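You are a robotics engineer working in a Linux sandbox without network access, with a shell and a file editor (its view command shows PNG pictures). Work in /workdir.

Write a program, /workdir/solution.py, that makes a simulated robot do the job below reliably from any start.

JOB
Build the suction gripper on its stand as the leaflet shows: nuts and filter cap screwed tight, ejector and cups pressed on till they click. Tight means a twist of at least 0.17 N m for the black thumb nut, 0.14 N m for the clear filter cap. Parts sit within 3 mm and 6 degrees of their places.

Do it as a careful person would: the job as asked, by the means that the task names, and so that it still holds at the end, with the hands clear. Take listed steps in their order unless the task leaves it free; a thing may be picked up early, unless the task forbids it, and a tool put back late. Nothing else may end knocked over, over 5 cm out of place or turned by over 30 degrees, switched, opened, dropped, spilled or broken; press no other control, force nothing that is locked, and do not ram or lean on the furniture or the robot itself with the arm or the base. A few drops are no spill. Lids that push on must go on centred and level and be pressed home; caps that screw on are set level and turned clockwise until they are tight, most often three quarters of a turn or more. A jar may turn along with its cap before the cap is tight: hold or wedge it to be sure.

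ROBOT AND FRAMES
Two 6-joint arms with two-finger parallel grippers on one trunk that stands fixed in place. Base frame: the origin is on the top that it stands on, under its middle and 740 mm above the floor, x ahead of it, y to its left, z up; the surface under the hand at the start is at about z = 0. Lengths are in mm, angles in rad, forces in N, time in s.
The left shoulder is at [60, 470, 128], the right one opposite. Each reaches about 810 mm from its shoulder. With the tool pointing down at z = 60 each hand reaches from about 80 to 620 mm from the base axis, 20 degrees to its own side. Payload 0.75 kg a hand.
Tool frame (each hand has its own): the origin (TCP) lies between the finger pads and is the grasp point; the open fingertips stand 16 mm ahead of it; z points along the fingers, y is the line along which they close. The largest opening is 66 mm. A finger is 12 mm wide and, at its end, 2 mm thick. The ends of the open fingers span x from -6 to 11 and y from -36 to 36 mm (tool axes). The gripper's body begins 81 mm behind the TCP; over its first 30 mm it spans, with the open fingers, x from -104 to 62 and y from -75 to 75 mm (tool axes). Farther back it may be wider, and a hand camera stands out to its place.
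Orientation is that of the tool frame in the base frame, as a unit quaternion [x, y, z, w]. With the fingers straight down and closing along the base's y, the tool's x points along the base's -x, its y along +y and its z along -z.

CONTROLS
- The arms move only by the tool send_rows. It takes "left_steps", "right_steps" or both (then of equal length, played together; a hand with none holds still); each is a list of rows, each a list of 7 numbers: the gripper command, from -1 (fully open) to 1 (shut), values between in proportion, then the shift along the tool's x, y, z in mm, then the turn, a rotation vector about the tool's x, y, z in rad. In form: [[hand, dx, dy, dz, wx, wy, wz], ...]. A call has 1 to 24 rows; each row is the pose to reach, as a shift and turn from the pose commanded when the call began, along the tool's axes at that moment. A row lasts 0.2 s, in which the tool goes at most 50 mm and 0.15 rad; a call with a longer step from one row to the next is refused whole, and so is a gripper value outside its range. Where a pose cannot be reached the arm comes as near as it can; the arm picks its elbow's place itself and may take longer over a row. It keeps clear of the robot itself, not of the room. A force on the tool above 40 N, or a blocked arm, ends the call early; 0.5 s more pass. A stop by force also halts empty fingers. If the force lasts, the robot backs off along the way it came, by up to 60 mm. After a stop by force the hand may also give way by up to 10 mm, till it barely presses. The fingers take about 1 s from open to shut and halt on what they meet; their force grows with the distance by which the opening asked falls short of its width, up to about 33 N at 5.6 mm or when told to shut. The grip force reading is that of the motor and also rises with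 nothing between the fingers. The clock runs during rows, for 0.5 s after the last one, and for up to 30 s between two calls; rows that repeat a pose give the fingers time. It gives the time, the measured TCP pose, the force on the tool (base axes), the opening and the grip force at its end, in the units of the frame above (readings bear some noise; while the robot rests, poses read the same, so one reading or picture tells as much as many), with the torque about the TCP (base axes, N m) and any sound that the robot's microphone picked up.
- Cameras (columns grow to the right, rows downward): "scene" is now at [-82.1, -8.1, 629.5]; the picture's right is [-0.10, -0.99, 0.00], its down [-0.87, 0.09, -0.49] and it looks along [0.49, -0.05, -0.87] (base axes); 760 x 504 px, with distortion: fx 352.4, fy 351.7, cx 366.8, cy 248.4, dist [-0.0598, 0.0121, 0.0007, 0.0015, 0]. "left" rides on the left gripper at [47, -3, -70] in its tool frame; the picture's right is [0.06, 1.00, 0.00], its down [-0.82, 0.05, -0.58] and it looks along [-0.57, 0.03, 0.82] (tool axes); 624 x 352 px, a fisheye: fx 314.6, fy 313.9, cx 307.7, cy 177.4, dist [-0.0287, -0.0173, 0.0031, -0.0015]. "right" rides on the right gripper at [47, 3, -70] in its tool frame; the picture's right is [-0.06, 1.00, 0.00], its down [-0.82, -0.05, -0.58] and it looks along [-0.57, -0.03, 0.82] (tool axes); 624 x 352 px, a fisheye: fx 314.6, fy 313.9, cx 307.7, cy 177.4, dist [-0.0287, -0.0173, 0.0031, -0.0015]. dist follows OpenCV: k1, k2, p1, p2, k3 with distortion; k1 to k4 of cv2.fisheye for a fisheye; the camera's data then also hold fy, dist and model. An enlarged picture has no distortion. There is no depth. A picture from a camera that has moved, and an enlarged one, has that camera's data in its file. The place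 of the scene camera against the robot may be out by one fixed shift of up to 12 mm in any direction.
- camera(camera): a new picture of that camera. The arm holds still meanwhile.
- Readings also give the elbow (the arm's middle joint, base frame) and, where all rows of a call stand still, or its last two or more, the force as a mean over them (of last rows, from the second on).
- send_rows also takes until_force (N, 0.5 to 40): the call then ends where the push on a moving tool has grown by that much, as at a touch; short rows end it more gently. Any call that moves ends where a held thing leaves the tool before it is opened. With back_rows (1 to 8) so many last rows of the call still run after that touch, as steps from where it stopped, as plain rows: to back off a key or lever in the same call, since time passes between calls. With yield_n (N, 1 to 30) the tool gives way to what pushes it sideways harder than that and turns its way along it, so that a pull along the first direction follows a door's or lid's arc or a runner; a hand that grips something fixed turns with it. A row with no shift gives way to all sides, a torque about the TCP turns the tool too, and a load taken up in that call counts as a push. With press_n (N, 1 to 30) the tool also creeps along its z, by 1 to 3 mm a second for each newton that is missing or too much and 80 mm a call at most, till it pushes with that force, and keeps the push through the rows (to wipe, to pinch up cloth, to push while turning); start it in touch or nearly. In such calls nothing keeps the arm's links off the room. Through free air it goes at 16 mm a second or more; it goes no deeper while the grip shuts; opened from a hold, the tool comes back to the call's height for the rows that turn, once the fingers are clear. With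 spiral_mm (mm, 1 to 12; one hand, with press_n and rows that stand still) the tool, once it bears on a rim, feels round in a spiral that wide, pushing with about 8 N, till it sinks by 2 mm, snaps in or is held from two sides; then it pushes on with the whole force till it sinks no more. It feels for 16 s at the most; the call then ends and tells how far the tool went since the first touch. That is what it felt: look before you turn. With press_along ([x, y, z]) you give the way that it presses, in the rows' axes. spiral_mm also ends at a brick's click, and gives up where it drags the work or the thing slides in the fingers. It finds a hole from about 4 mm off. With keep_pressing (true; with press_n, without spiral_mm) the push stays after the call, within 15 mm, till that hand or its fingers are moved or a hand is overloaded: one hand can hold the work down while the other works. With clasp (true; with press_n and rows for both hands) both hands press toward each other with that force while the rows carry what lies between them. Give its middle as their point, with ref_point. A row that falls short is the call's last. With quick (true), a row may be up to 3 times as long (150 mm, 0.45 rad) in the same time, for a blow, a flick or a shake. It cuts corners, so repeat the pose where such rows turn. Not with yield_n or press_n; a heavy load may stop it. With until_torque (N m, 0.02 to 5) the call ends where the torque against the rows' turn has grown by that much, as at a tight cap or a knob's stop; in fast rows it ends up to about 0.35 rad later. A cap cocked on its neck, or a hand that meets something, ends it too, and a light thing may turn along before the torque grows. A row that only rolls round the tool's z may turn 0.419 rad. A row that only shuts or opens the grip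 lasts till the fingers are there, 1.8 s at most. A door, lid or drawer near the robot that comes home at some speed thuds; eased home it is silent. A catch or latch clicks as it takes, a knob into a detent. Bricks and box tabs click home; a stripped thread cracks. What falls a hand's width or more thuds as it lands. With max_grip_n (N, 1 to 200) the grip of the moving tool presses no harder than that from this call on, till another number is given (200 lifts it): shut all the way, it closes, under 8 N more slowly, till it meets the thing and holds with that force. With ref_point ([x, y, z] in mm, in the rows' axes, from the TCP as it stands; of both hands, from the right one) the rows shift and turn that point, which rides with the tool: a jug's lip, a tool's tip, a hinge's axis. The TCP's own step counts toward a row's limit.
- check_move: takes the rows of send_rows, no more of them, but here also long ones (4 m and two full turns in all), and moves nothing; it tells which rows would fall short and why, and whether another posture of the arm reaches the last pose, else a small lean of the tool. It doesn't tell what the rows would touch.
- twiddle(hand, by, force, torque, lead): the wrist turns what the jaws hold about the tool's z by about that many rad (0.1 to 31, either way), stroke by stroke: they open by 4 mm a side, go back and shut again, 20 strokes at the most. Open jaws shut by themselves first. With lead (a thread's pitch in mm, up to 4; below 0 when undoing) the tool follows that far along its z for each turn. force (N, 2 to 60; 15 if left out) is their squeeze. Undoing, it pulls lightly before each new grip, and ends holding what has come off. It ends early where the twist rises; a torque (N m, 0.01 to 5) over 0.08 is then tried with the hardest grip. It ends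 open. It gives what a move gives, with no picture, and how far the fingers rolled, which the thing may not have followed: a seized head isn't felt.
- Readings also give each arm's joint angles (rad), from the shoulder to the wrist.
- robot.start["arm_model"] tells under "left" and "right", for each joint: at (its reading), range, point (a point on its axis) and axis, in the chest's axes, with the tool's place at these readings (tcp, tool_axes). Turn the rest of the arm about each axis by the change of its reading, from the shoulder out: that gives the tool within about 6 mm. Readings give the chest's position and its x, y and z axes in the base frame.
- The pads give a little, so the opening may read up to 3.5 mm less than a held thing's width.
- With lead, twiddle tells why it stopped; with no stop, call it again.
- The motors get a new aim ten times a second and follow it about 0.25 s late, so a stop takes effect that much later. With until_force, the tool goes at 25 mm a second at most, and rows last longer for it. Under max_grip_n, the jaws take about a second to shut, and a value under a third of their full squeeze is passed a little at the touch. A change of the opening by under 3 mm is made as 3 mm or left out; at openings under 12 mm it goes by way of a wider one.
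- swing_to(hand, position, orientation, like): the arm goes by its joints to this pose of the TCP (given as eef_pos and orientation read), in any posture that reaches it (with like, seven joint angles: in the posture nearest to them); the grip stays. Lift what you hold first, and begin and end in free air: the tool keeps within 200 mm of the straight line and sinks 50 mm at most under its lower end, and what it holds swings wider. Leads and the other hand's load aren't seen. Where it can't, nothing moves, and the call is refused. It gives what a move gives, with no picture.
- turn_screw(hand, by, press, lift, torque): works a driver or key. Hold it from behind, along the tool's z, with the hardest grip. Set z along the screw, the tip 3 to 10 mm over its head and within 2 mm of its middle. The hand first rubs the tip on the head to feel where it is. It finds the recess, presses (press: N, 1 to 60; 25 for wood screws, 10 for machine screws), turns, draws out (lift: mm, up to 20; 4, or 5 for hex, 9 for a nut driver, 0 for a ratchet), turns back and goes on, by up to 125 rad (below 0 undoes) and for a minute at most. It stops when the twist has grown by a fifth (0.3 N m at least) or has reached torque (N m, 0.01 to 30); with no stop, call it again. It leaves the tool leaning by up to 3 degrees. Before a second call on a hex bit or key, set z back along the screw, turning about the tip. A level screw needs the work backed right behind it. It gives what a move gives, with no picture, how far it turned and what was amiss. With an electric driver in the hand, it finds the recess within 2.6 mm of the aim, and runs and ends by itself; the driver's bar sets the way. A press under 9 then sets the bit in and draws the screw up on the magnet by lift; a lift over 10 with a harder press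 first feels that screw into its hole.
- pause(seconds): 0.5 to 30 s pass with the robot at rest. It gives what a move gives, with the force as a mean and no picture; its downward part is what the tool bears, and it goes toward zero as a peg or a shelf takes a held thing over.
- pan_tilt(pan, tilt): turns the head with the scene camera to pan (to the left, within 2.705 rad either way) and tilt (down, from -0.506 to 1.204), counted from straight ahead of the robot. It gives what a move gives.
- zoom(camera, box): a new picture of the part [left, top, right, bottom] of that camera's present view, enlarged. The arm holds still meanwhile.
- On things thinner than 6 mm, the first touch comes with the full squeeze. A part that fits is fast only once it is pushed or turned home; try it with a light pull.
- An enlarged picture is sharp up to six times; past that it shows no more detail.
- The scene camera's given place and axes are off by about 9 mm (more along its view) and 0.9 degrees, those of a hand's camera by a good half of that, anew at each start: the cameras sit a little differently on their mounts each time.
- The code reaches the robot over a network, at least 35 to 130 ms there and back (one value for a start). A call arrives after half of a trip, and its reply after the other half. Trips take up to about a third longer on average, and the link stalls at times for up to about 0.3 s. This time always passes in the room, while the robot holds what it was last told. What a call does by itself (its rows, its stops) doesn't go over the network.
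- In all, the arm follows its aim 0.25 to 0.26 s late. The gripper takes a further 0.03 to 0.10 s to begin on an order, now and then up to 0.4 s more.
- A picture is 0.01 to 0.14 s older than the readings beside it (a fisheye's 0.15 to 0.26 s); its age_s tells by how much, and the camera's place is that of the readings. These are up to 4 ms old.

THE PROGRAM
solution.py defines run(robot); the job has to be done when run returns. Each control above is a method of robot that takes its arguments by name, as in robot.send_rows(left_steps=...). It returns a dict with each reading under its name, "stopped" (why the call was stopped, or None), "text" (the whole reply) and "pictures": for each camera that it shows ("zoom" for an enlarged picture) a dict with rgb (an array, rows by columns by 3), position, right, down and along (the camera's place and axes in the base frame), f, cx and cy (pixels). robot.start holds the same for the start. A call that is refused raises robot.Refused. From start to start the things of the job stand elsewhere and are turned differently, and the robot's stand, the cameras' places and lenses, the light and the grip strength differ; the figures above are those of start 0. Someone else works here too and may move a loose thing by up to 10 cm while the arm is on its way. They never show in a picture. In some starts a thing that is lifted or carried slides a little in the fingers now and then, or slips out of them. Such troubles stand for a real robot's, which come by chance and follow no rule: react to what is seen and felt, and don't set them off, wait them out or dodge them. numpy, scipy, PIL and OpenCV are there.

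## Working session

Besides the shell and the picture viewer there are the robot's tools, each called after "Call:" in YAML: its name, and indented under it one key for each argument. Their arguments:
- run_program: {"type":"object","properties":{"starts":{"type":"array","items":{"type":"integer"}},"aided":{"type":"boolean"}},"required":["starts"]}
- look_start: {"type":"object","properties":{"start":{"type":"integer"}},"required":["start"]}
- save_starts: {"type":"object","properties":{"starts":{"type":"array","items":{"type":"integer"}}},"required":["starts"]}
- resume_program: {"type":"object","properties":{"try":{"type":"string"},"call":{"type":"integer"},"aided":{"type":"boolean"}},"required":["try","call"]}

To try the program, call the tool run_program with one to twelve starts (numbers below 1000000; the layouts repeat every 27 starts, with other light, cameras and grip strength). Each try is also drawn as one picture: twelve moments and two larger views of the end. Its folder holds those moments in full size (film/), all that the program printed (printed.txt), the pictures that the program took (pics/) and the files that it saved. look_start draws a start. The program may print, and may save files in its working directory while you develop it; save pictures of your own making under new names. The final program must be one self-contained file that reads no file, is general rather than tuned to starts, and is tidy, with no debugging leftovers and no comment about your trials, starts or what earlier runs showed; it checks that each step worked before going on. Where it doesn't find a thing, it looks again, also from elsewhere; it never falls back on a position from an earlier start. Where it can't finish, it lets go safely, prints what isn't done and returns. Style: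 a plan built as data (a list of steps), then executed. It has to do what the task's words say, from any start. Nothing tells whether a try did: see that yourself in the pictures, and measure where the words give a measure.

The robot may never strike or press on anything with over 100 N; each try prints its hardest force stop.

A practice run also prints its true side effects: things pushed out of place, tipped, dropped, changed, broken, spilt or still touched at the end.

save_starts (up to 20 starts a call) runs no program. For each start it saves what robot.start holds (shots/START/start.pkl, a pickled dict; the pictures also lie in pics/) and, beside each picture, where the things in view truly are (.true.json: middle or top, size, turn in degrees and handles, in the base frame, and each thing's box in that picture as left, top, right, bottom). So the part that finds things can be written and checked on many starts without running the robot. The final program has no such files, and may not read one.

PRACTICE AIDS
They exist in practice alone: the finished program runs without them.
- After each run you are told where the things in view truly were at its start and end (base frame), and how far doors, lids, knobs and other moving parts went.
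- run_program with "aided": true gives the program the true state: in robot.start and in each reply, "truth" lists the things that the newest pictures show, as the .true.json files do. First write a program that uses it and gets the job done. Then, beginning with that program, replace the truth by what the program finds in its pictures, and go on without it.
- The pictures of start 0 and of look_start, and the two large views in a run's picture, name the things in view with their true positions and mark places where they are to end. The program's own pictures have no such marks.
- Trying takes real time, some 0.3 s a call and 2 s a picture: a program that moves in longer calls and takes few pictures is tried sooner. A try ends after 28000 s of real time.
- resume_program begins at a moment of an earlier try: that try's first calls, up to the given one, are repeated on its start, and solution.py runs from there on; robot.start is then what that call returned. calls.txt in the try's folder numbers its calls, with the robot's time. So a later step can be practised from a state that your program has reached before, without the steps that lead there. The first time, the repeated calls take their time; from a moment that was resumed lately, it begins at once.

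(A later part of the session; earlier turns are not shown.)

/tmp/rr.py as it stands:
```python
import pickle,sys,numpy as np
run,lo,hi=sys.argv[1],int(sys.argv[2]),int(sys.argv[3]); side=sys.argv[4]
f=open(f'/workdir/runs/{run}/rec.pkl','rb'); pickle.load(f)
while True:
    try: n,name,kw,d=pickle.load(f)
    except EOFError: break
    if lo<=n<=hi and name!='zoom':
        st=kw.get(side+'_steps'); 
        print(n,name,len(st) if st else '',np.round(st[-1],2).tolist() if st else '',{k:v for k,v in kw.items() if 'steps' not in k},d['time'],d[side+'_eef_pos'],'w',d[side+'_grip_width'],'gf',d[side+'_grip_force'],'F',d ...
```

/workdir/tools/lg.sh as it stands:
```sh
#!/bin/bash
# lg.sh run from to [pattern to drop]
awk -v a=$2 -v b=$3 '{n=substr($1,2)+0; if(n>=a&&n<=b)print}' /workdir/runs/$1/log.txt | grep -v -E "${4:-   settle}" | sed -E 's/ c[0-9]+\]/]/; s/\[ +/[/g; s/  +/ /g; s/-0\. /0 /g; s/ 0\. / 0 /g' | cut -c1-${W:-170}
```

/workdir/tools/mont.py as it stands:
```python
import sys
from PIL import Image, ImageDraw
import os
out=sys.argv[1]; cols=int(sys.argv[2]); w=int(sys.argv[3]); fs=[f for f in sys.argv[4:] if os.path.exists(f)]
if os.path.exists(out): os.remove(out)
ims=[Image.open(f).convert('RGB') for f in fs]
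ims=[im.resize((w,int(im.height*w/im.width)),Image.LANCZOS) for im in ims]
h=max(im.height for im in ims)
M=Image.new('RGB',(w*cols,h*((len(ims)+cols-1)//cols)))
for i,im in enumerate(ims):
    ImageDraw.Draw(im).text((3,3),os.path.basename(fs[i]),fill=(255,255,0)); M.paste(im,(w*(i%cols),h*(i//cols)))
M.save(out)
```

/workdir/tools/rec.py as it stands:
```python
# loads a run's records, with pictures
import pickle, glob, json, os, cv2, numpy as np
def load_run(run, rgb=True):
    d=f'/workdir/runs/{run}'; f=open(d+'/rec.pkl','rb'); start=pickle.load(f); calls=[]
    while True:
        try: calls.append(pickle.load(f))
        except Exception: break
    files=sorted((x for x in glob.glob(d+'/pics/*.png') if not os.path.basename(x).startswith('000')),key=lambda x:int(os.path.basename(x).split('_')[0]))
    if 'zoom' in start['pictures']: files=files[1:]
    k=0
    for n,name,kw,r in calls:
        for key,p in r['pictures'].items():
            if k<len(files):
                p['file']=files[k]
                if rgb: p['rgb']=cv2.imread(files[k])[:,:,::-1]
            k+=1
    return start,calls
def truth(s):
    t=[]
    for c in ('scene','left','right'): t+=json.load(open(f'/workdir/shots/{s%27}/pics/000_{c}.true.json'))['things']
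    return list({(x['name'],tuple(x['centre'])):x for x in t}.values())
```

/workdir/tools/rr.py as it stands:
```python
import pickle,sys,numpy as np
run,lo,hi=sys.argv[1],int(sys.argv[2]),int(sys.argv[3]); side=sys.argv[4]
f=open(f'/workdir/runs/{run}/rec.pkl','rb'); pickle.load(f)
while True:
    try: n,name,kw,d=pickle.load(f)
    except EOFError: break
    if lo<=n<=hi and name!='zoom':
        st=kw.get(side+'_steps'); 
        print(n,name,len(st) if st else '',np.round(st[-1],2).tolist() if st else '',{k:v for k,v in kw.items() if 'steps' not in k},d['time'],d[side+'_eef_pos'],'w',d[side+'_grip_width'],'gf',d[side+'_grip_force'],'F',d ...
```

```bash
cd /workdir; tools/lg.sh 031_start39 263 382 "TEXT|settle|move|survey|localise|lower|follow" | cut -c1-130; tools/lg.sh 031_start38 282 370 "TEXT|settle|move|survey|localise|lower|follow|circle" | cut -c1-130
```

```text
[263 459s] refind keeper [0.91] [-0.5 -0.6 0.1 -0.1 -0.2 0 ] TRUE+0.5,-1.7,-0.4/t0~0
[263 459s] seated keeper [-0.5 -0.6 0.4 -0.1 -0.2 0 ] TRUE-0.5,+0.6,-0.4/t0~0
[263 459s] STEP 8 set on nut 1
[263 459s] plan right nut 3.00 [403. -361. 18.] final w 23.40 tilts [22, 23]
[266 469s] refind nut [0.74] [-0.2 3.3 0.6 -1. -0.2 0 ] TRUE-0.1,-3.6,+3.1/t0~1
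[269 473s] refind nut [0.81] [-0.4 -0.9 2.1 -0.7 0 0 ] TRUE+0.4,-2.7,+1.0/t0~1
[270 475s] at grip [0.8 -0.9 0.3 0.2 0.1 -0.1]
[271 476s] shut 22.60 33.20 [0.8 -0.9 0.1 0.2 0 -0.2]
[272 476s] refind nut [0.67] [-0.2 -0.5 2.3 -0.5 0.2 0 ] TRUE+0.1,-2.7,-0.8/t0~2
[276 486s] line up [2.3 -1.7 29.4 -1.8 0.6 0 ] TRUE-0.5,+0.5,+0.2/t1~1
[279 491s] line up [0.8 0.6 25.4 0.2 -0.1 0 ] TRUE+0.0,+0.4,+0.3/t3~0
[283 498s] line up [-0.2 -1.2 18.4 -0.4 0.3 0 ] TRUE+0.0,+1.1,+1.2/t2~0
[285 500s] line up [0.5 0 21.7 0.3 -0.1 0 ] TRUE+0.3,+0.1,-0.1/t3~0
[290 506s] seen nut [2.1 1.4 15.3 0.9 -0.5 0 ] TRUE+0.8,+0.7,+0.3/t4~1
[291 511s] circle nut 1 1.09 [-0.7 0.6 -0.4]
[292 517s] circle nut 3 1.30 [-0.3 0 0. ]
[293 522s] circle nut 5 0.62 [0. -0.3 -0.6]
[295 524s] line up [2.8 -1.8 27.7 0.7 -0.8 0 ] TRUE+0.2,-0.1,-0.1/t3~1
[299 531s] line up [1.2 -0.4 17.1 -0.2 0.2 0 ] TRUE-0.4,-0.7,+0.5/t2~0
[303 538s] line up [0.1 -1.8 18.9 -0.2 0.2 0 ] TRUE-0.3,+0.8,-0.2/t2~0
[306 543s] line up [0.2 0 19.8 -0.1 0.1 0 ] TRUE+0.6,+1.0,+0.9/t2~0
[311 548s] seen nut [0.7 0.1 13.4 0.7 -0.4 0 ] TRUE+0.2,+0.0,+0.2/t3~0
[312 554s] circle nut 1 0.15 [0.1 1.1 0.4]
[313 559s] circle nut 3 2.38 [0.2 -0.5 0.2]
[314 564s] circle nut 5 1.66 [0.7 0.5 1.1]
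[316 566s] line up [1.2 -2.7 32.7 0.3 -0.2 0 ] TRUE-0.4,-0.3,-0.1/t3~0
[320 573s] line up [1.9 -1.3 15.3 -0.4 0.4 0 ] TRUE-0.1,+0.2,+0.4/t2~0
[322 576s] line up [1.4 0.2 20. -0.2 -0.3 0 ] TRUE-0.5,-0.2,+0.6/t2~0
[324 578s] line up [0 0.2 20.3 0.2 0 0. ] TRUE-0.2,-0.2,+0.3/t2~0
[329 583s] seen nut [1.1 -0.5 13.8 0.7 -0.3 0 ] TRUE-0.2,+0.6,-0.2/t3~0
[330 589s] circle nut 1 0.47 [0.5 0.8 1.4]
[331 594s] circle nut 3 1.98 [-1.8 -1.3 -1. ]
[332 600s] circle nut 5 2.95 [-2.3 -3.6 -0.1]
[334 602s] line up [1. -2.1 34.7 1. -0.8 0 ] TRUE-0.0,+0.3,-0.1/t3~1
[338 608s] line up [0.7 -1.3 13. -0.5 0.5 0 ] TRUE+0.1,-0.8,+0.6/t2~0
[340 611s] line up [0.5 -1.4 20.8 -0.3 -0.4 0 ] TRUE+0.3,+0.4,-0.2/t2~0
[342 614s] line up [0.3 0.5 18.7 0.4 0.3 0 ] TRUE+0.5,-0.5,+0.9/t3~0
[346 617s] seen nut [1.3 1.5 14.7 0.6 -0.1 0 ] TRUE+0.5,-0.4,+1.0/t3~0
[347 623s] circle nut 1 -1.67 [1.4 2.6 1.1]
[348 628s] circle nut 3 -0.04 [0.3 0 1.6]
[349 634s] circle nut 5 1.93 [-1.9 -3.5 -0.6]
[351 636s] line up [0.9 -0.1 33.4 0.6 -0.3 0 ] TRUE-0.0,+0.2,+0.3/t3~0
[355 642s] line up [0.8 -1.2 14.8 -0.4 -0.3 0 ] TRUE+0.0,+0.1,-0.1/t2~0
[358 647s] line up [0.9 0.2 19.1 0 0.1 0 ] TRUE+0.9,-0.2,+0.5/t2~0
[362 651s] seen nut [1.6 -2.3 14.8 -0.3 -0.1 0 ] TRUE+0.2,+0.2,-0.2/t2~0
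[363 657s] circle nut 1 -0.47 [0.4 1.5 -0.1]
[364 662s] circle nut 3 0.37 [0.6 2.6 1.6]
[365 668s] circle nut 5 0.25 [2.7 3.8 1.8]
[367 670s] line up [4.1 -2.1 35.5 0 -0.7 0 ] TRUE-0.2,+0.1,+0.1/t2~0
[371 677s] line up [3. -1.5 15.2 -0.3 0.2 0 ] TRUE+0.8,+0.4,+0.4/t2~0
[373 679s] line up [-0.2 0.9 18.9 -0.2 0.1 0 ] TRUE+1.0,-0.9,+0.7/t2~0
[380 687s] seen nut [0.1 -0.1 6. -1.6 -0.5 0 ] TRUE-0.2,-0.1,-0.3/t0~1
[282 507s] refind keeper [0.92] [-0.6 -0.5 0.3 -0.1 -0.2 0.2] TRUE+0.5,-0.2,-0.6/t0~0
[282 507s] seated keeper [-0.6 -0.5 0.7 -0.1 -0.2 0.2] TRUE-0.4,-0.5,-0.6/t0~0
[282 507s] STEP 8 set on nut 1
[282 507s] plan right nut 2.43 [303. -438. 7.] final w 23.40 tilts [23, 22]
[285 518s] refind nut [0.77] [-0.4 0 0.1 -1.2 0 0. ] TRUE+1.9,-0.8,+0.5/t0~1
[287 520s] refind nut [0.64] [-0.6 -1.4 -1.1 -0.1 0.6 0 ] TRUE+2.5,+0.6,+1.7/t0~1
[290 525s] refind nut [0.63] [-0.4 -0.8 -1. -0.5 0.1 0 ] TRUE+2.9,+1.5,+2.7/t0~1
[292 528s] refind nut [0.65] [-0.1 0.6 0.3 -0.3 0 0 ] TRUE+3.0,+0.8,+2.4/t0~2
[293 530s] at grip [0.7 -1.8 -1.4 0 0.2 -0.3]
[294 531s] shut 22.90 32.90 [0.2 -2.1 -2.2 -0.1 0.4 -0.3]
[295 531s] refind nut [0.56] [-0.3 -0.7 0.4 0 0.4 0 ] TRUE+2.8,+1.4,+2.1/t0~2
[299 542s] line up [0 -0.2 18.7 -2.1 1.2 0 ] TRUE-1.3,-2.1,+1.1/t5~2
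[303 549s] line up [-1.4 0.9 23.8 -0.2 0 0 ] TRUE-1.8,-1.9,+2.0/t2~0
[306 554s] line up [-0.4 1. 19.4 0.1 0.1 0 ] TRUE-0.7,-3.0,+1.3/t2~0
[311 559s] seen nut [1. 0.5 13.4 0.7 -0.6 0 ] TRUE-1.0,-2.4,+1.3/t2~0
[316 578s] line up [1.4 -1.1 34.3 0.4 -0.8 0 ] TRUE-1.4,-2.9,+2.5/t1~0
[320 585s] line up [-0.3 -0.5 16.8 0.1 0.2 0 ] TRUE-0.8,-2.5,+2.0/t2~0
[324 589s] seen nut [1.1 -0.4 13.5 0.6 -0.1 0 ] TRUE-1.3,-1.5,+2.2/t1~0
[329 608s] line up [3. -2.3 30.6 0.2 0.2 0 ] TRUE-1.1,-1.7,+1.1/t1~0
[333 615s] line up [0.7 -2.2 18.2 0 -0.2 0 ] TRUE-0.8,-0.8,+1.6/t2~0
[337 622s] line up [0.9 0.3 18.8 0 0.1 0 ] TRUE-1.1,-1.3,+2.0/t2~0
[341 626s] seen nut [1.3 -0.8 15.7 0.4 -0.1 0 ] TRUE-1.4,-1.2,+2.1/t1~0
[346 644s] line up [3.1 -4.4 28.6 0 -0.2 0 ] TRUE-1.3,-1.6,+1.2/t1~0
[350 652s] line up [0.2 2.1 19. 0.2 -0.2 0 ] TRUE-1.3,-2.1,+1.8/t1~0
[354 659s] line up [0. -0.5 21. -0.1 0 0. ] TRUE-0.2,-1.5,+1.7/t2~0
[359 664s] seen nut [1. 2.7 12.1 0.6 -0.4 0 ] TRUE-1.1,-2.6,+1.7/t1~0
[367 686s] seen nut [0.5 2.6 4.5 2.1 -1.1 0 ] TRUE-0.5,-2.3,+2.3/t0~2
[370 690s] refind nut [0.78] [0. -0.2 1.7 -2.9 1.4 0 ] TRUE+0.8,-0.6,-0.5/t0~3
[370 690s] seated nut [-0.2 -0.5 6.2 -2.9 1.4 0 ] TRUE-0.2,+0.2,-0.5/t0~3
[370 690s] STEP 9 set on nut 2
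[370 690s] plan right nut 0.53 [432. -255. 7.] final w 23.40 tilts [8, 8]
```

```bash
cd /workdir; tools/lg.sh 031_start39 285 382 "TEXT|settle|move|survey|localise|follow|circle|line up|refind" | cut -c1-130; python3 tools/mont.py /tmp/a.png 3 600 runs/031_start39/dbg/0{306,311,380}_*.jpg runs/031_start38/dbg/0{287,295,311}_*.jpg
```

```text
[286 502s] lower 4.50 [-0.1 0.7 -3.2 0.1 -0.1 -0.1] [2.2 6.7 0 ]
[287 503s] lower 9.00 [0.7 1.1 -5.6 0.2 -0.2 -0.2] [2.5 6.2 1.2]
[288 504s] lower 13.50 [1. 1.4 -5.9 0.8 -0.4 -0.3] [1.9 4.8 4. ]
[290 506s] seen nut [2.1 1.4 15.3 0.9 -0.5 0 ] TRUE+0.8,+0.7,+0.3/t4~1
[307 544s] lower 4.50 [-0.3 -1.1 -4.1 0 -0.1 0.1] [2.9 6. 0 ]
[308 546s] lower 9.00 [-0.2 -0.7 -6.6 0.1 -0.1 0 ] [2.6 4.6 0.6]
[309 547s] lower 13.50 [-0.4 -0.7 -6.7 0.5 -0.2 0.1] [1.7 4.3 1.6]
[311 548s] seen nut [0.7 0.1 13.4 0.7 -0.4 0 ] TRUE+0.2,+0.0,+0.2/t3~0
[325 580s] lower 4.50 [0.1 0.1 -3.6 0 -0.1 0 ] [2.4 6.1 0 ]
[326 581s] lower 9.00 [0.4 0.3 -5.6 0.2 -0.2 0 ] [2.6 7.3 1.4]
[327 582s] lower 13.50 [0.5 1.2 -6. 0.6 -0.3 0 ] [1.6 4. 2. ]
[329 583s] seen nut [1.1 -0.5 13.8 0.7 -0.3 0 ] TRUE-0.2,+0.6,-0.2/t3~0
[343 615s] lower 4.50 [0 0.2 -3.7 -0.1 -0.1 0 ] [2.5 6.9 1.1]
[344 616s] lower 9.00 [0. 0 -3.9 0.3 -0.2 0.1] [1.5 4. 2.1]
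[346 617s] seen nut [1.3 1.5 14.7 0.6 -0.1 0 ] TRUE+0.5,-0.4,+1.0/t3~0
[359 649s] lower 4.50 [-0.2 0 -3.8 -0.1 -0.1 0.1] [3.2 7. -0.1]
[360 650s] lower 9.00 [0. -0.1 -4.2 0.2 -0.3 0.1] [3.1 6. 0.7]
[362 651s] seen nut [1.6 -2.3 14.8 -0.3 -0.1 0 ] TRUE+0.2,+0.2,-0.2/t2~0
[374 681s] lower 4.50 [-0.3 0 -3. 0 -0.1 0.1] [3.2 6.5 0.2]
[375 682s] lower 9.00 [0. -0.1 -6.9 0 -0.2 0 ] [3.1 6.6 0.4]
[376 683s] lower 13.50 [0.2 -0.2 -11.3 0.1 -0.2 0 ] [3.1 7.1 -0.2]
[377 684s] lower 18.00 [0.1 0.2 -13. 0.5 -0.4 0.1] [1. 5. 2.]
[378 686s] lower 22.50 [0 0.2 -13. 0.8 -0.5 0.1] [1.1 4.9 3.2]
[380 687s] seen nut [0.1 -0.1 6. -1.6 -0.5 0 ] TRUE-0.2,-0.1,-0.3/t0~1
```

View /tmp/a.png

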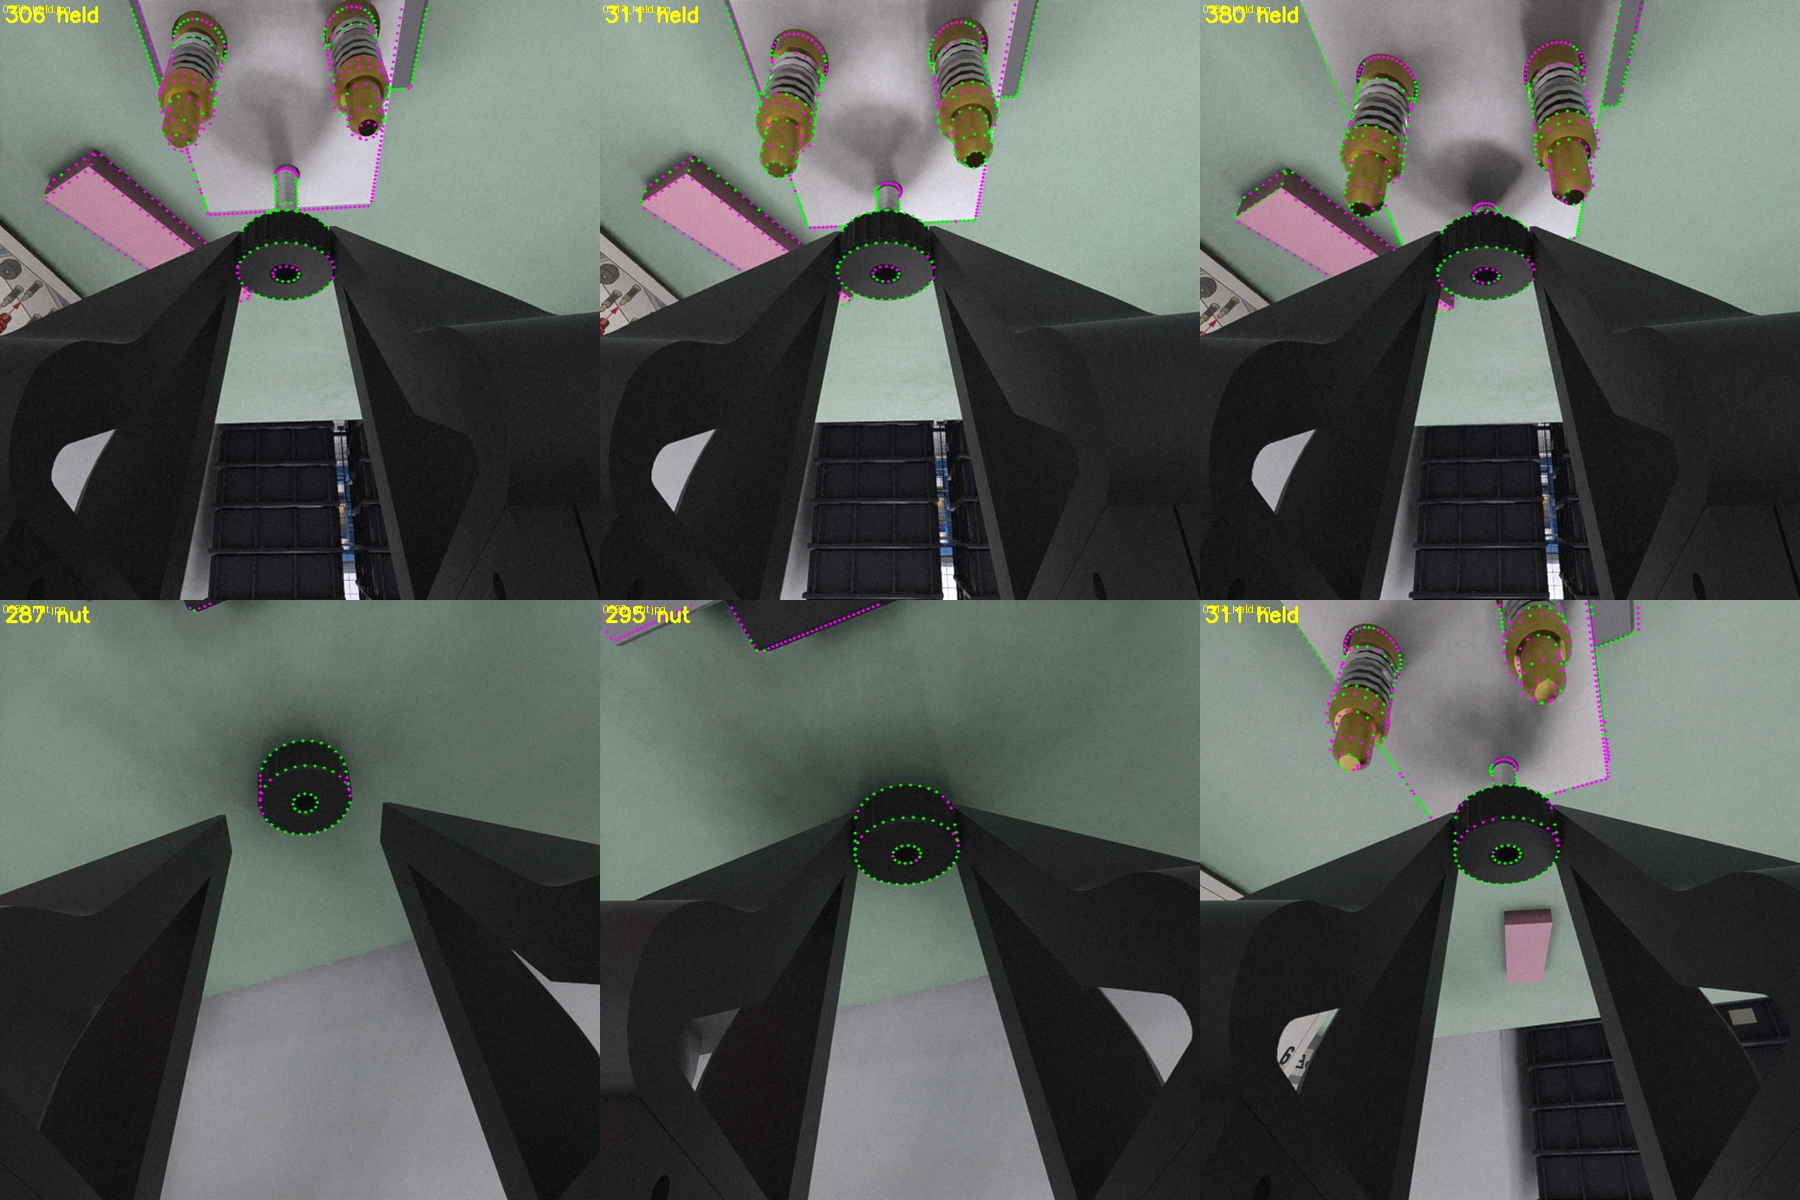

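```bash
cd /workdir; tools/lg.sh 031_start31 715 745 "TEXT|follow|survey" | cut -c1-130; python3 tools/rr.py 031_start31 733 738 left;  python3 tools/mont.py /tmp/a.png 3 600 $(ls runs/031_start31/dbg/07{2[5-9],3,40}*.jpg | tail -3)
```

```text
[715 1204s] localise 0.94 msk [0.2 -0.9 -5.4 -0.3 -0.2 0.2]
[715 1204s] refind cup [0.83] [-0.3 0.3 -0.6 1.3 1.9 0 ] TRUE+1.2,-2.2,+1.1/t2~2
[715 1204s] seated cup [-0.8 0.6 -0.6 1.3 1.9 0 ] TRUE+0.3,-0.3,+1.1/t2~2
[715 1204s] STEP 19 press on cup 4
[715 1204s] plan left cup 10.54 [121. 118. 13.] [90. 230. 10.] w 21 tilts [45, 47]
[716 1211s] move right cost 1.32 [380. -400. 250.] [-2.5 0.5 -1.2 0.3 0.2 -0.1]
[718 1219s] move left cost 1.65 [111. 121. 71.] [2. -0.2 -2.8 0.5 0 0.5]
[719 1219s] localise 0.69 mslk [-2.3 -1.4 1.3 -0.6 0.3 0.5]
[719 1219s] refind cup [0.82] [0.8 0.7 0.2 0.1 0.4 0 ] TRUE+0.8,-2.1,+0.3/t180~179
[720 1221s] settle [0.1 1. 0.6 -0.1 0.1 0 ]
[721 1223s] settle [0.4 -0.3 -0.9 0.1 -0.1 0 ]
[722 1223s] refind cup [0.78] [0 -0.3 0.6 -0.1 -0.1 0 ] TRUE+0.8,-1.8,-0.3/t180~179
[723 1226s] at grip [-0.3 1.1 0.9 0.1 -0.1 0.2]
[724 1228s] shut 16.50 8.30 [-1. 1.4 -0.8 0.5 0.1 -0.3]
[725 1228s] refind cup [0.54] [0.7 0.8 0.1 2.1 0 0 ] TRUE+0.1,-1.9,-0.4/t180~177
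[728 1237s] move left cost 2.04 [82. 221. 58.] [0.7 -0.4 -1. 0.3 -0.4 0.3]
[729 1237s] localise 0.63 mswlk [-0.6 1.4 0.8 0.4 0.8 0.1]
[731 1240s] settle [1.3 0.8 -0.7 -0.3 0 -0.1]
[732 1241s] lower 4.50 [0. -0.3 -4.5 0.1 0.1 -0.1] [1.1 0.5 1.1]
[733 1242s] lower 9.00 [-0.2 0 -6.3 -0.2 -0.1 -0.4] [1.8 3.2 7.6]
[734 1243s] lower 13.50 [0.5 -2.5 -9.2 -0.6 0.2 0.2] [1.4 3.4 11.9]
[735 1244s] lower 18.00 [-0.2 -3.2 -11.2 -1. 0.4 0.3] [3.1 8.9 19.7]
[736 1246s] STOPPED send_rows stopped in row 3 (left hand): the force on the tool passed its limit at 46 N (the readings are from 
[736 1246s] lower 22.50 [-0.2 -3.2 -11.3 -1.6 1. 0.3] [0. 2. 4.5]
[740 1250s] refind cup [0.69] [1.9 -0.8 0.2 -0.1 0.3 2.5] TRUE+0.6,-1.6,-0.8/t88~87
[740 1250s] plan left cup 2.69 [82. 217. 11.] final w 21 tilts [43, 45]
[741 1256s] move left cost 1.53 [75. 208. 70.] [2.7 -0.9 1.3 -0.1 -0.3 0.3]
[742 1256s] localise 0.74 msk [-1.4 -0.9 1.8 -0.1 0.1 0.2]
[742 1256s] refind cup [0.67] [0.2 1.3 0 0.3 -0.3 -0.3] TRUE+0.5,-3.0,-0.7/t88~88
[743 1258s] settle [-0.8 -0.9 -0.8 0.2 0.1 0 ]
[744 1260s] settle [0.5 0.1 0.7 0 -0.1 0.2]
[745 1260s] refind cup [0.81] [0.7 -0.7 1.4 0 0 0 ] TRUE-0.2,-2.3,-2.1/t88~88
733 send_rows 3 [1.0, 3.1, 0.14, 3.12, -0.0, -0.0, 0.0] {} 1242.2 [81.4, 222.1, 21.2] w 16.2 gf 8.3 F [1.8, 3.2, 7.6] None 
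734 send_rows 3 [1.0, 2.88, 0.45, 3.12, -0.0, -0.0, -0.0] {} 1243.3 [82.0, 219.5, 18.4] w 16.3 gf 8.7 F [1.4, 3.4, 11.9] None 
735 send_rows 3 [1.0, 3.11, 0.15, 3.12, -0.0, -0.0, 0.0] {} 1244.5 [81.2, 218.7, 16.4] w 16.5 gf 10.1 F [3.1, 8.9, 19.7] None 
736 send_rows 3 [1.0, 3.64, -0.25, 3.56, 0.0, -0.0, -0.0] {} 1245.6 [81.2, 218.7, 16.4] w 16.5 gf 9.6 F [0.0, 2.0, 4.5] stopped in row 3 (left hand): the force on the tool passed i 
737 send_rows 2 [1.0, -2.02, -0.96, -0.38, 0.0, -0.01, 0.0] {} 1246.6 [80.9, 218.9, 16.5] w 16.3 gf 8.7 F [1.1, 0.0, -1.1] None 
738 send_rows 2 [0.04, 0.0, 0.0, 0.0, 0.0, 0.0, 0.0] {} 1247.8 [80.5, 218.6, 17.3] w 32.3 gf 0.0 F [-0.2, -1.3, -0.9] None 
```

View /tmp/a.png

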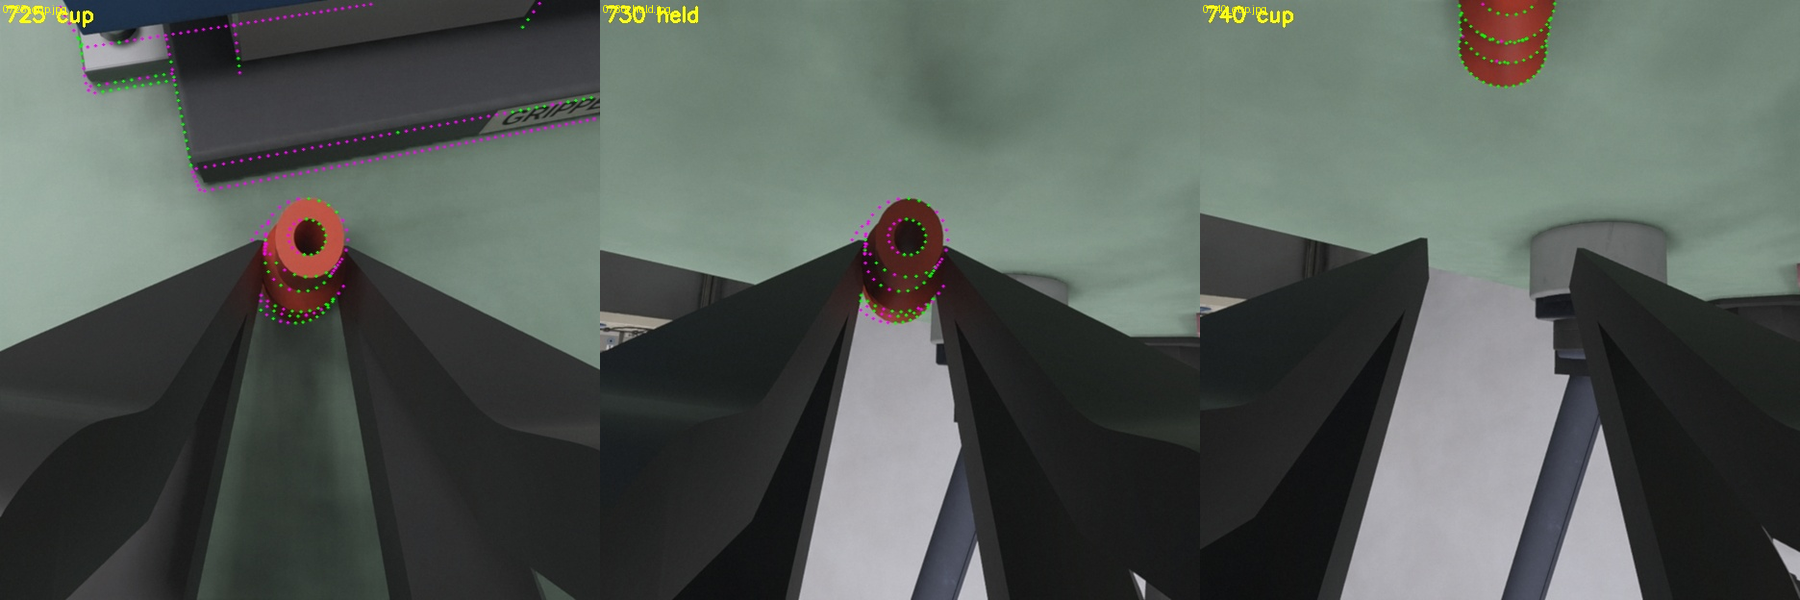

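```bash
cd /workdir; grep -n -B3 -A14 "farther than" runs/031_start35/log.txt | cut -c1-160 | head -30; grep -h "farther" runs/03*/printed.txt | sort | uniq -c; cat tools/ed.py; cat src/30_views.py | sed -n 150,305p
```

```text
2674-[1834 2986s c206]   refind ejector [0.6] [-0.2  0.2  0.4 -0.1  0.  -0.1] TRUE-0.2,+2.3,-0.4/t90~89
2675-[1835 2989s c206] TEXT send_rows stops so far: 1, the hardest at 43 N
2676-[1836 2994s c206] TEXT send_rows stops so far: 1, the hardest at 43 N
2677:[1837 2994s c206] TROUBLE row 1 steps farther than a row can; nothing moved Traceback (most recent call last):
2678-  File "solution.py", line 1960, in run
2679-    step.action(builder, *([step.seat] if step.seat else []))
2680-    ~~~~~~~~~~~^^^^^^^^^^^^^^^^^^^^^^^^^^^^^^^^^^^^^^^^^^^^^^
2681-  File "solution.py", line 1809, in put
2682-    return self.insert(move.arm, seat, move.destination)
2683-           ~~~~~~~~~~~^^^^^^^^^^^^^^^^^^^^^^^^^^^^^^^^^^
2684-  File "solution.py", line 1816, in insert
2685-    self.travel(arm, raised(planned @ inverse(arm.hold), seat.depth + 30))
2686-    ~~~~~~~~~~~^^^^^^^^^^^^^^^^^^^^^^^^^^^^^^^^^^^^^^^^^^^^^^^^^^^^^^^^^^^
2687-  File "solution.py", line 1455, in travel
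2688-    self.move(arm, pose)
2689-    ~~~~~~~~~^^^^^^^^^^^
2690-  File "solution.py", line 1462, in move
2691-    reply = arm.come_down(corners, 28 if arm.part else 40)
--
2703-           ~~~~~~~~~~~~^^
2706:Refused: row 1 steps farther than a row can; nothing moved
2707-
2708-[1838 2996s c206] TEXT send_rows stops so far: 1, the hardest at 43 N
2709-[1839 3002s c206] TEXT send_rows stops so far: 1, the hardest at 43 N
2710-[1840 3004s c206] TEXT send_rows stops so far: 1, the hardest at 43 N
2711-[1840 3004s c206]   move right cost 1.98 [ 73. 164.  54.] [-1.  -1.5 -4.5 -0.6  0.2  0.2]
2712-[1841 3004s c206]   localise 0.00  [ 0. -0.  0. -0.  0. -0.]
2713-[1842 3004s c206]   follow ejector 0.95 [94.4]  38.90
      1 press in the ejector: row 1 steps farther than a row can; nothing moved
def sub(f,a,b,n=1):
    import glob
    f=glob.glob('/workdir/src/%s*.py'%f)[0]
    s=open(f).read(); assert a in s,(f,a); open(f,'w').write(s.replace(a,b,n))
def between(f,a,b,new):
    import glob
    f=glob.glob('/workdir/src/%s*.py'%f)[0]
    s=open(f).read(); i=s.index(a); j=s.index(b,i) if b else len(s); open(f,'w').write(s[:i]+new+s[j:])
        return self.marks

    @staticmethod
    def hides(points, eye):
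        return np.zeros(len(points), bool)


def stiffness(spread):
    """Information matrix of independent spreads (mm, mm, mm, degrees, degrees, degrees)."""
    return np.diag(1 / (np.array(spread, float) * [1, 1, 1, DEGREE, DEGREE, DEGREE]) ** 2)


def fit(views, bodies, free, others=(), reaches=(10, 5, 3), anchors=None):
    """Move the free bodies and views until the bodies' edges lie on the edges in the pictures.

    free maps a body or view to the information matrix, along its own axes, that ties it to its anchor, or else
    to its present pose. Returns the joint information matrix.
    """
    movers = list(free)
    anchors = [(anchors or {}).get(mover, mover.pose) for mover in movers]
    prior = block_diag(*free.values())
    information = prior
    for reach in reaches:
        marks = []
        for view in views:
            for body in bodies:
                points, pixels, normals, _ = view.edges(body, (*bodies, *others))
                if len(points):
                    places, strengths = view.steps_across(pixels, normals, reach)
                    levels = (pixels * normals).sum(1)[:, None] + places
                    marks.append((view, body, points, normals, levels, strengths))
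        for width in np.geomspace(reach * 1.3, max(reach * 0.45, 1.4), 5):
            information = prior.copy()
            pull = prior @ np.concatenate([offset(m.pose, a) for m, a in zip(movers, anchors)])
            for view, body, points, normals, levels, strengths in marks:
                relative = inverse(view.pose) @ body.pose
                local = apply(relative, points)
                flat = local[:, :2] / local[:, 2:]
                misses = ((flat * view.f + view.centre) * normals).sum(1)[:, None] - levels
                trust = np.clip(1 - (misses / width) ** 2, 0, 1) ** 2 * np.minimum(strengths / 0.35, 1)
                pick = trust.argmax(1)[:, None]
                miss, weight = (np.take_along_axis(v, pick, 1)[:, 0] for v in (misses, trust))
                slope = np.c_[normals, -(normals * flat).sum(1)] * view.f / local[:, 2:]
                rows = np.zeros((len(points), 6 * len(movers)))
                if body in free:
                    own, k = slope @ relative[:3, :3], 6 * movers.index(body)
                    rows[:, k:k + 6] = np.c_[own, np.cross(points, own)]
                if view in free:
                    k = 6 * movers.index(view)
                    rows[:, k:k + 6] = -np.c_[slope, np.cross(local, slope)]
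                weight = weight / (0.35 * width) ** 2 * min(1, 80 / max(weight.sum(), 1))
                information += rows.T @ (rows * weight[:, None])
                pull += rows.T @ (miss * weight)
            step = -np.linalg.solve(information, pull)
            for k, mover in enumerate(movers):
                mover.pose = nudged(mover.pose, step[6 * k:6 * k + 6])
    return information


def camera_pose(picture):
    axes = np.c_[picture["right"], picture["down"], picture["along"]]
    return frame(Rotation.from_matrix(axes).as_matrix(), picture["position"])


def stitched(pictures):
    """One picture made of enlargements from a camera that stood still."""
    f = np.mean([picture["f"] for picture in pictures])
    spans = np.array([(np.array([(0, 0), p["rgb"].shape[1::-1]]) - [p["cx"], p["cy"]]) * f / p["f"] for p in pictures])
    low = spans[:, 0].min(0)
    width, height = (spans[:, 1].max(0) - low).astype(int)
    canvas = np.zeros((height, width, 3), np.uint8)
    for picture, (corner, _) in zip(pictures, spans):
        placing = np.c_[np.eye(2) * f / picture["f"], corner - low]
        cv2.warpAffine(picture["rgb"], placing, (width, height), canvas, cv2.INTER_LINEAR, cv2.BORDER_TRANSPARENT)
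    return dict(pictures[0], rgb=canvas, f=f, cx=-low[0], cy=-low[1])


def agreement(view, bodies, moves, blur, others=()):
    """For each rigid move of the bodies, how well their edges and paints agree with the picture (1 is perfect)."""
    marks = [view.edges(body, (*bodies, *others)) for body in bodies]
    points = np.vstack([apply(body.pose, mark[0]) for body, mark in zip(bodies, marks)])
    normals, paints = (np.concatenate([mark[k] for mark in marks]) for k in (2, 3))
    if len(points) < 4:
        return np.zeros(len(moves))
    seen = (inverse(view.pose) @ moves).astype(np.float32)
    local = points.astype(np.float32) @ seen[:, :3, :3].transpose(0, 2, 1) + seen[:, None, :3, 3]
    pixels = local[..., :2] / np.maximum(local[..., 2:], 1) * np.float32(view.f) + view.centre.astype(np.float32)
    weights = np.c_[normals[:, 0] ** 2 - normals[:, 1] ** 2, 2 * normals[:, 0] * normals[:, 1]].astype(np.float32)
    lines = (np.einsum("mpk,pk->mp", view.sample(view.grain(blur), pixels), weights) * view.holds(pixels)).sum(1)
    contrast = 0
    for paint in set(paints) - {0}:
        edge, out = pixels[:, paints == paint], normals[paints == paint].astype(np.float32) * (1.5 + blur)
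        inside, outside = (view.sample(view.paint(PAINTS[paint]), edge + way * out) for way in (-1, 1))
        contrast = contrast + (inside - 0.7 * outside).sum(1)
    return 0.6 * lines / (len(points) + 6) + 0.5 * contrast / ((paints > 0).sum() + 4)


def score(view, body, others=()):
    return float(agreement(view, [body], np.eye(4)[None], np.clip(0.5 * view.scale(body.middle), 1, 1.5), others)[0])


def shifts(reach, step):
    """Moves that cover a level disc."""
    marks = np.arange(-round(reach / step), round(reach / step) + 1) * step
    return np.array([shift(x, y) for x in marks for y in marks if np.hypot(x, y) <= reach + step / 2])


def tied(body, spread, axes=np.eye(3)):
    """The information matrix for a body whose middle may shift and turn by these spreads along the given axes."""
    turn = axes.T @ body.pose[:3, :3]
    lever = np.cross(np.eye(3), body.shape.middle).T
    motion = np.block([[turn, turn @ lever], [0 * turn, turn]])
    return motion.T @ stiffness(spread) @ motion


def locate(view, bodies, mover, information, others=(), loose=()):
    """Find the pose of the mover, which is the view or the one body, within the spread that its information allows.

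    Loose bodies may give a little meanwhile. Returns the bodies' agreement there, and the information then.
    """
    start, root = mover.pose, np.linalg.cholesky(np.linalg.inv(information))
    middles = np.array([body.middle for body in bodies])
    depth = max(np.linalg.norm(middles - view.pose[:3, 3], axis=1).min(), 80)
    lever = depth if mover is view else mover.shape.radius
    spread = np.linalg.norm(root * np.repeat([1, lever], 3)[:, None]) * view.f / depth / 1.5
    best, share = np.zeros(6), 1.3
    while share * spread > 2.5:
        draws = best + share * DRAWS[:3000 if share > 1 and spread > 10 else 900]
        steps = draws @ root.T
        nudges = np.tile(np.eye(4), (len(steps), 1, 1))
        nudges[:, :3, :3], nudges[:, :3, 3] = Rotation.from_rotvec(steps[:, 3:]).as_matrix(), steps[:, :3]
        moves = mover.pose @ np.linalg.inv(start @ nudges) if mover is view else start @ nudges @ inverse(mover.pose)
        scores = agreement(view, bodies, moves, np.clip(share * spread / 4, 1.5, 8), others)
        choice = (scores - 0.003 * (draws ** 2).sum(1)).argmax()
        best, mover.pose, share = draws[choice], start @ nudges[choice], share * 0.42
    kept = {body: body.pose for body in loose}
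    free = {mover: information} | {body: tied(body, (0.8, 0.8, 0.2, 0.05, 0.05, 0.25)) for body in loose}
    known = fit([view], bodies, free, others, (6, 4, 2), {mover: start})
    result = float(agreement(view, bodies, np.eye(4)[None], 1.5, others)[0])
    for body, pose in kept.items():
        body.pose = pose
    return result, np.linalg.inv(np.linalg.inv(known)[:6, :6])


def pursue(view, body, spreads, axes, others, enough):
    """Fit a body that is about where it is thought to be, within ever wider spreads till its score is enough."""
    start, tries = body.pose, []
    for spread in spreads:
        body.pose = start
        result, _ = locate(view, [body], body, tied(body, spread, axes), others)
        tries.append((result - 0.08 * enough * len(tries), result, body.pose))
        if result > enough:
            break
    _, result, body.pose = max(tries, key=lambda entry: entry[0])
    _DEV['tries'] = [round(t[1], 2) for t in tries]  #DEV
    return result
```

```bash
cd /workdir; grep -E "^\[184 " runs/031_start40/log.txt | head -1 | cut -c1-900; cat tools/scene.py; python3 - <<'E'
import cv2
im=cv2.imread('/workdir/runs/031_start40/dbg/0184_survey.jpg'); print(im.shape); cv2.imwrite('/tmp/a.png',im)
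E
```

```text
[184 314s c33] survey [('wide tray', 0.99, [259.0, -260.0, 9.0]), ('long tray', 0.89, [369.0, -259.0, 7.0]), ('keeper', 0.76, [373.0, 314.0, 16.0]), ('nut', 0.76, [441.0, -422.0, 7.0]), ('ejector', 0.68, [290.0, -474.0, 9.0]), ('filter', 0.68, [383.0, -21.0, 11.0]), ('cup', 0.67, [198.0, -141.0, 11.0]), ('cup', 0.65, [282.0, -375.0, 11.0]), ('plunger', 0.64, [181.0, -317.0, 27.0]), ('cup', 0.64, [344.0, -400.0, 11.0]), ('plunger', 0.64, [70.0, -153.0, 28.0]), ('cap', 0.63, [442.0, -312.0, 18.0]), ('plunger', 0.61, [115.0, -257.0, 28.0]), ('cup', 0.6, [381.0, -107.0, 11.0]), ('nut', 0.65, [417.0, 58.0, 12.0]), ('leaflet', 0.49, [663.0, 78.0, 133.0])]
# rebuilds (builder, arm, view) with the present code from a run's looks.pkl
import sys, os, pickle, glob, cv2, numpy as np, types
sys.path.insert(0,'/workdir/tools')
from rec import load_run
def code():
    m=types.ModuleType('sol'); sys.modules['sol']=m
    for f in sorted(glob.glob('/workdir/src/[0-9][0-9]_*.py'))+['/workdir/src/dev.py']:
        m._RESUME=None; exec(compile(open(f).read(),f,'exec'),m.__dict__)
    os.makedirs('/tmp/rp',exist_ok=True); os.chdir('/tmp/rp')
    m.show0=m.show; m.show=lambda *a:None; m.LOG=[]; m.note=lambda *a:m.LOG.append(' '.join(('%.2f'%x if isinstance(x,(float,np.floating)) else str(x)) for x in a))
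    return m
def pickles(path):
    f=open(path,'rb'); L=[]
    while True:
        try: L.append(pickle.load(f))
        except Exception: return L
class Run:
    def __init__(s,m,run):
        s.m=m; s.start,calls=load_run(run,False); s.calls={c[0]:c for c in calls}
        s.looks={l['call']:l for l in pickles(f'/workdir/runs/{run}/looks.pkl')}
    def at(s,n):
        m=s.m; st=s.looks[n]; b=m.Builder.__new__(m.Builder); B=b.bench=m.Bench(); b.head=st['head']; b.failures=[]; b.seated={}
        B.low,B.high=st['low'],st['high']; B.fixtures+=[m.Body(m.KEEPER_REST,p) for p in st['rests']]
        for name,p,fitted,sc in st['things']:
            t=m.Thing(m.KINDS[name],p); t.fitted,t.score=fitted,sc; B.things.append(t)
        b.arms=[]
        for d in st['arms']:
            a=m.Arm.__new__(m.Arm); a.__dict__.update(d); a.part=None; b.arms.append(a)
            if isinstance(d.get('sketch'),dict): a.sketch=m.Sketch.__new__(m.Sketch); a.sketch.__dict__.update(d['sketch'])
        arm=[a for a in b.arms if a.name==st['arm']][0]
        if st['held'] is not None: arm.part=B.things[st['held']]
        reply=s.calls[n][3]; p=dict(reply['pictures']['zoom']); p['rgb']=cv2.imread(p['file'])[:,:,::-1]
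        view=m.View(p,arm.pose()@arm.mount,arm.balance); view.riders=[m.Body(m.hand_shape(round(arm.opening)),m.inverse(arm.mount))]
        m._DEV['robot']=types.SimpleNamespace(n=n,t=0,truth=reply.get('truth'))
        return b,arm,view
    def head(s,n):
        """the head view whose last tile is call n, with the state of the last look before it"""
        m=s.m; b,arm,_=s.at(max(k for k in s.looks if k<n)); pics=[]
        for k in range(n-8,n+1):
            p=dict(s.calls[k][3]['pictures']['zoom']); p['rgb']=cv2.imread(p['file'])[:,:,::-1]; pics.append(p)
        m._DEV['robot'].truth=s.calls[n][3].get('truth')
        return b,m.View(m.stitched(pics),*b.head)
(1152, 2054, 3)
```

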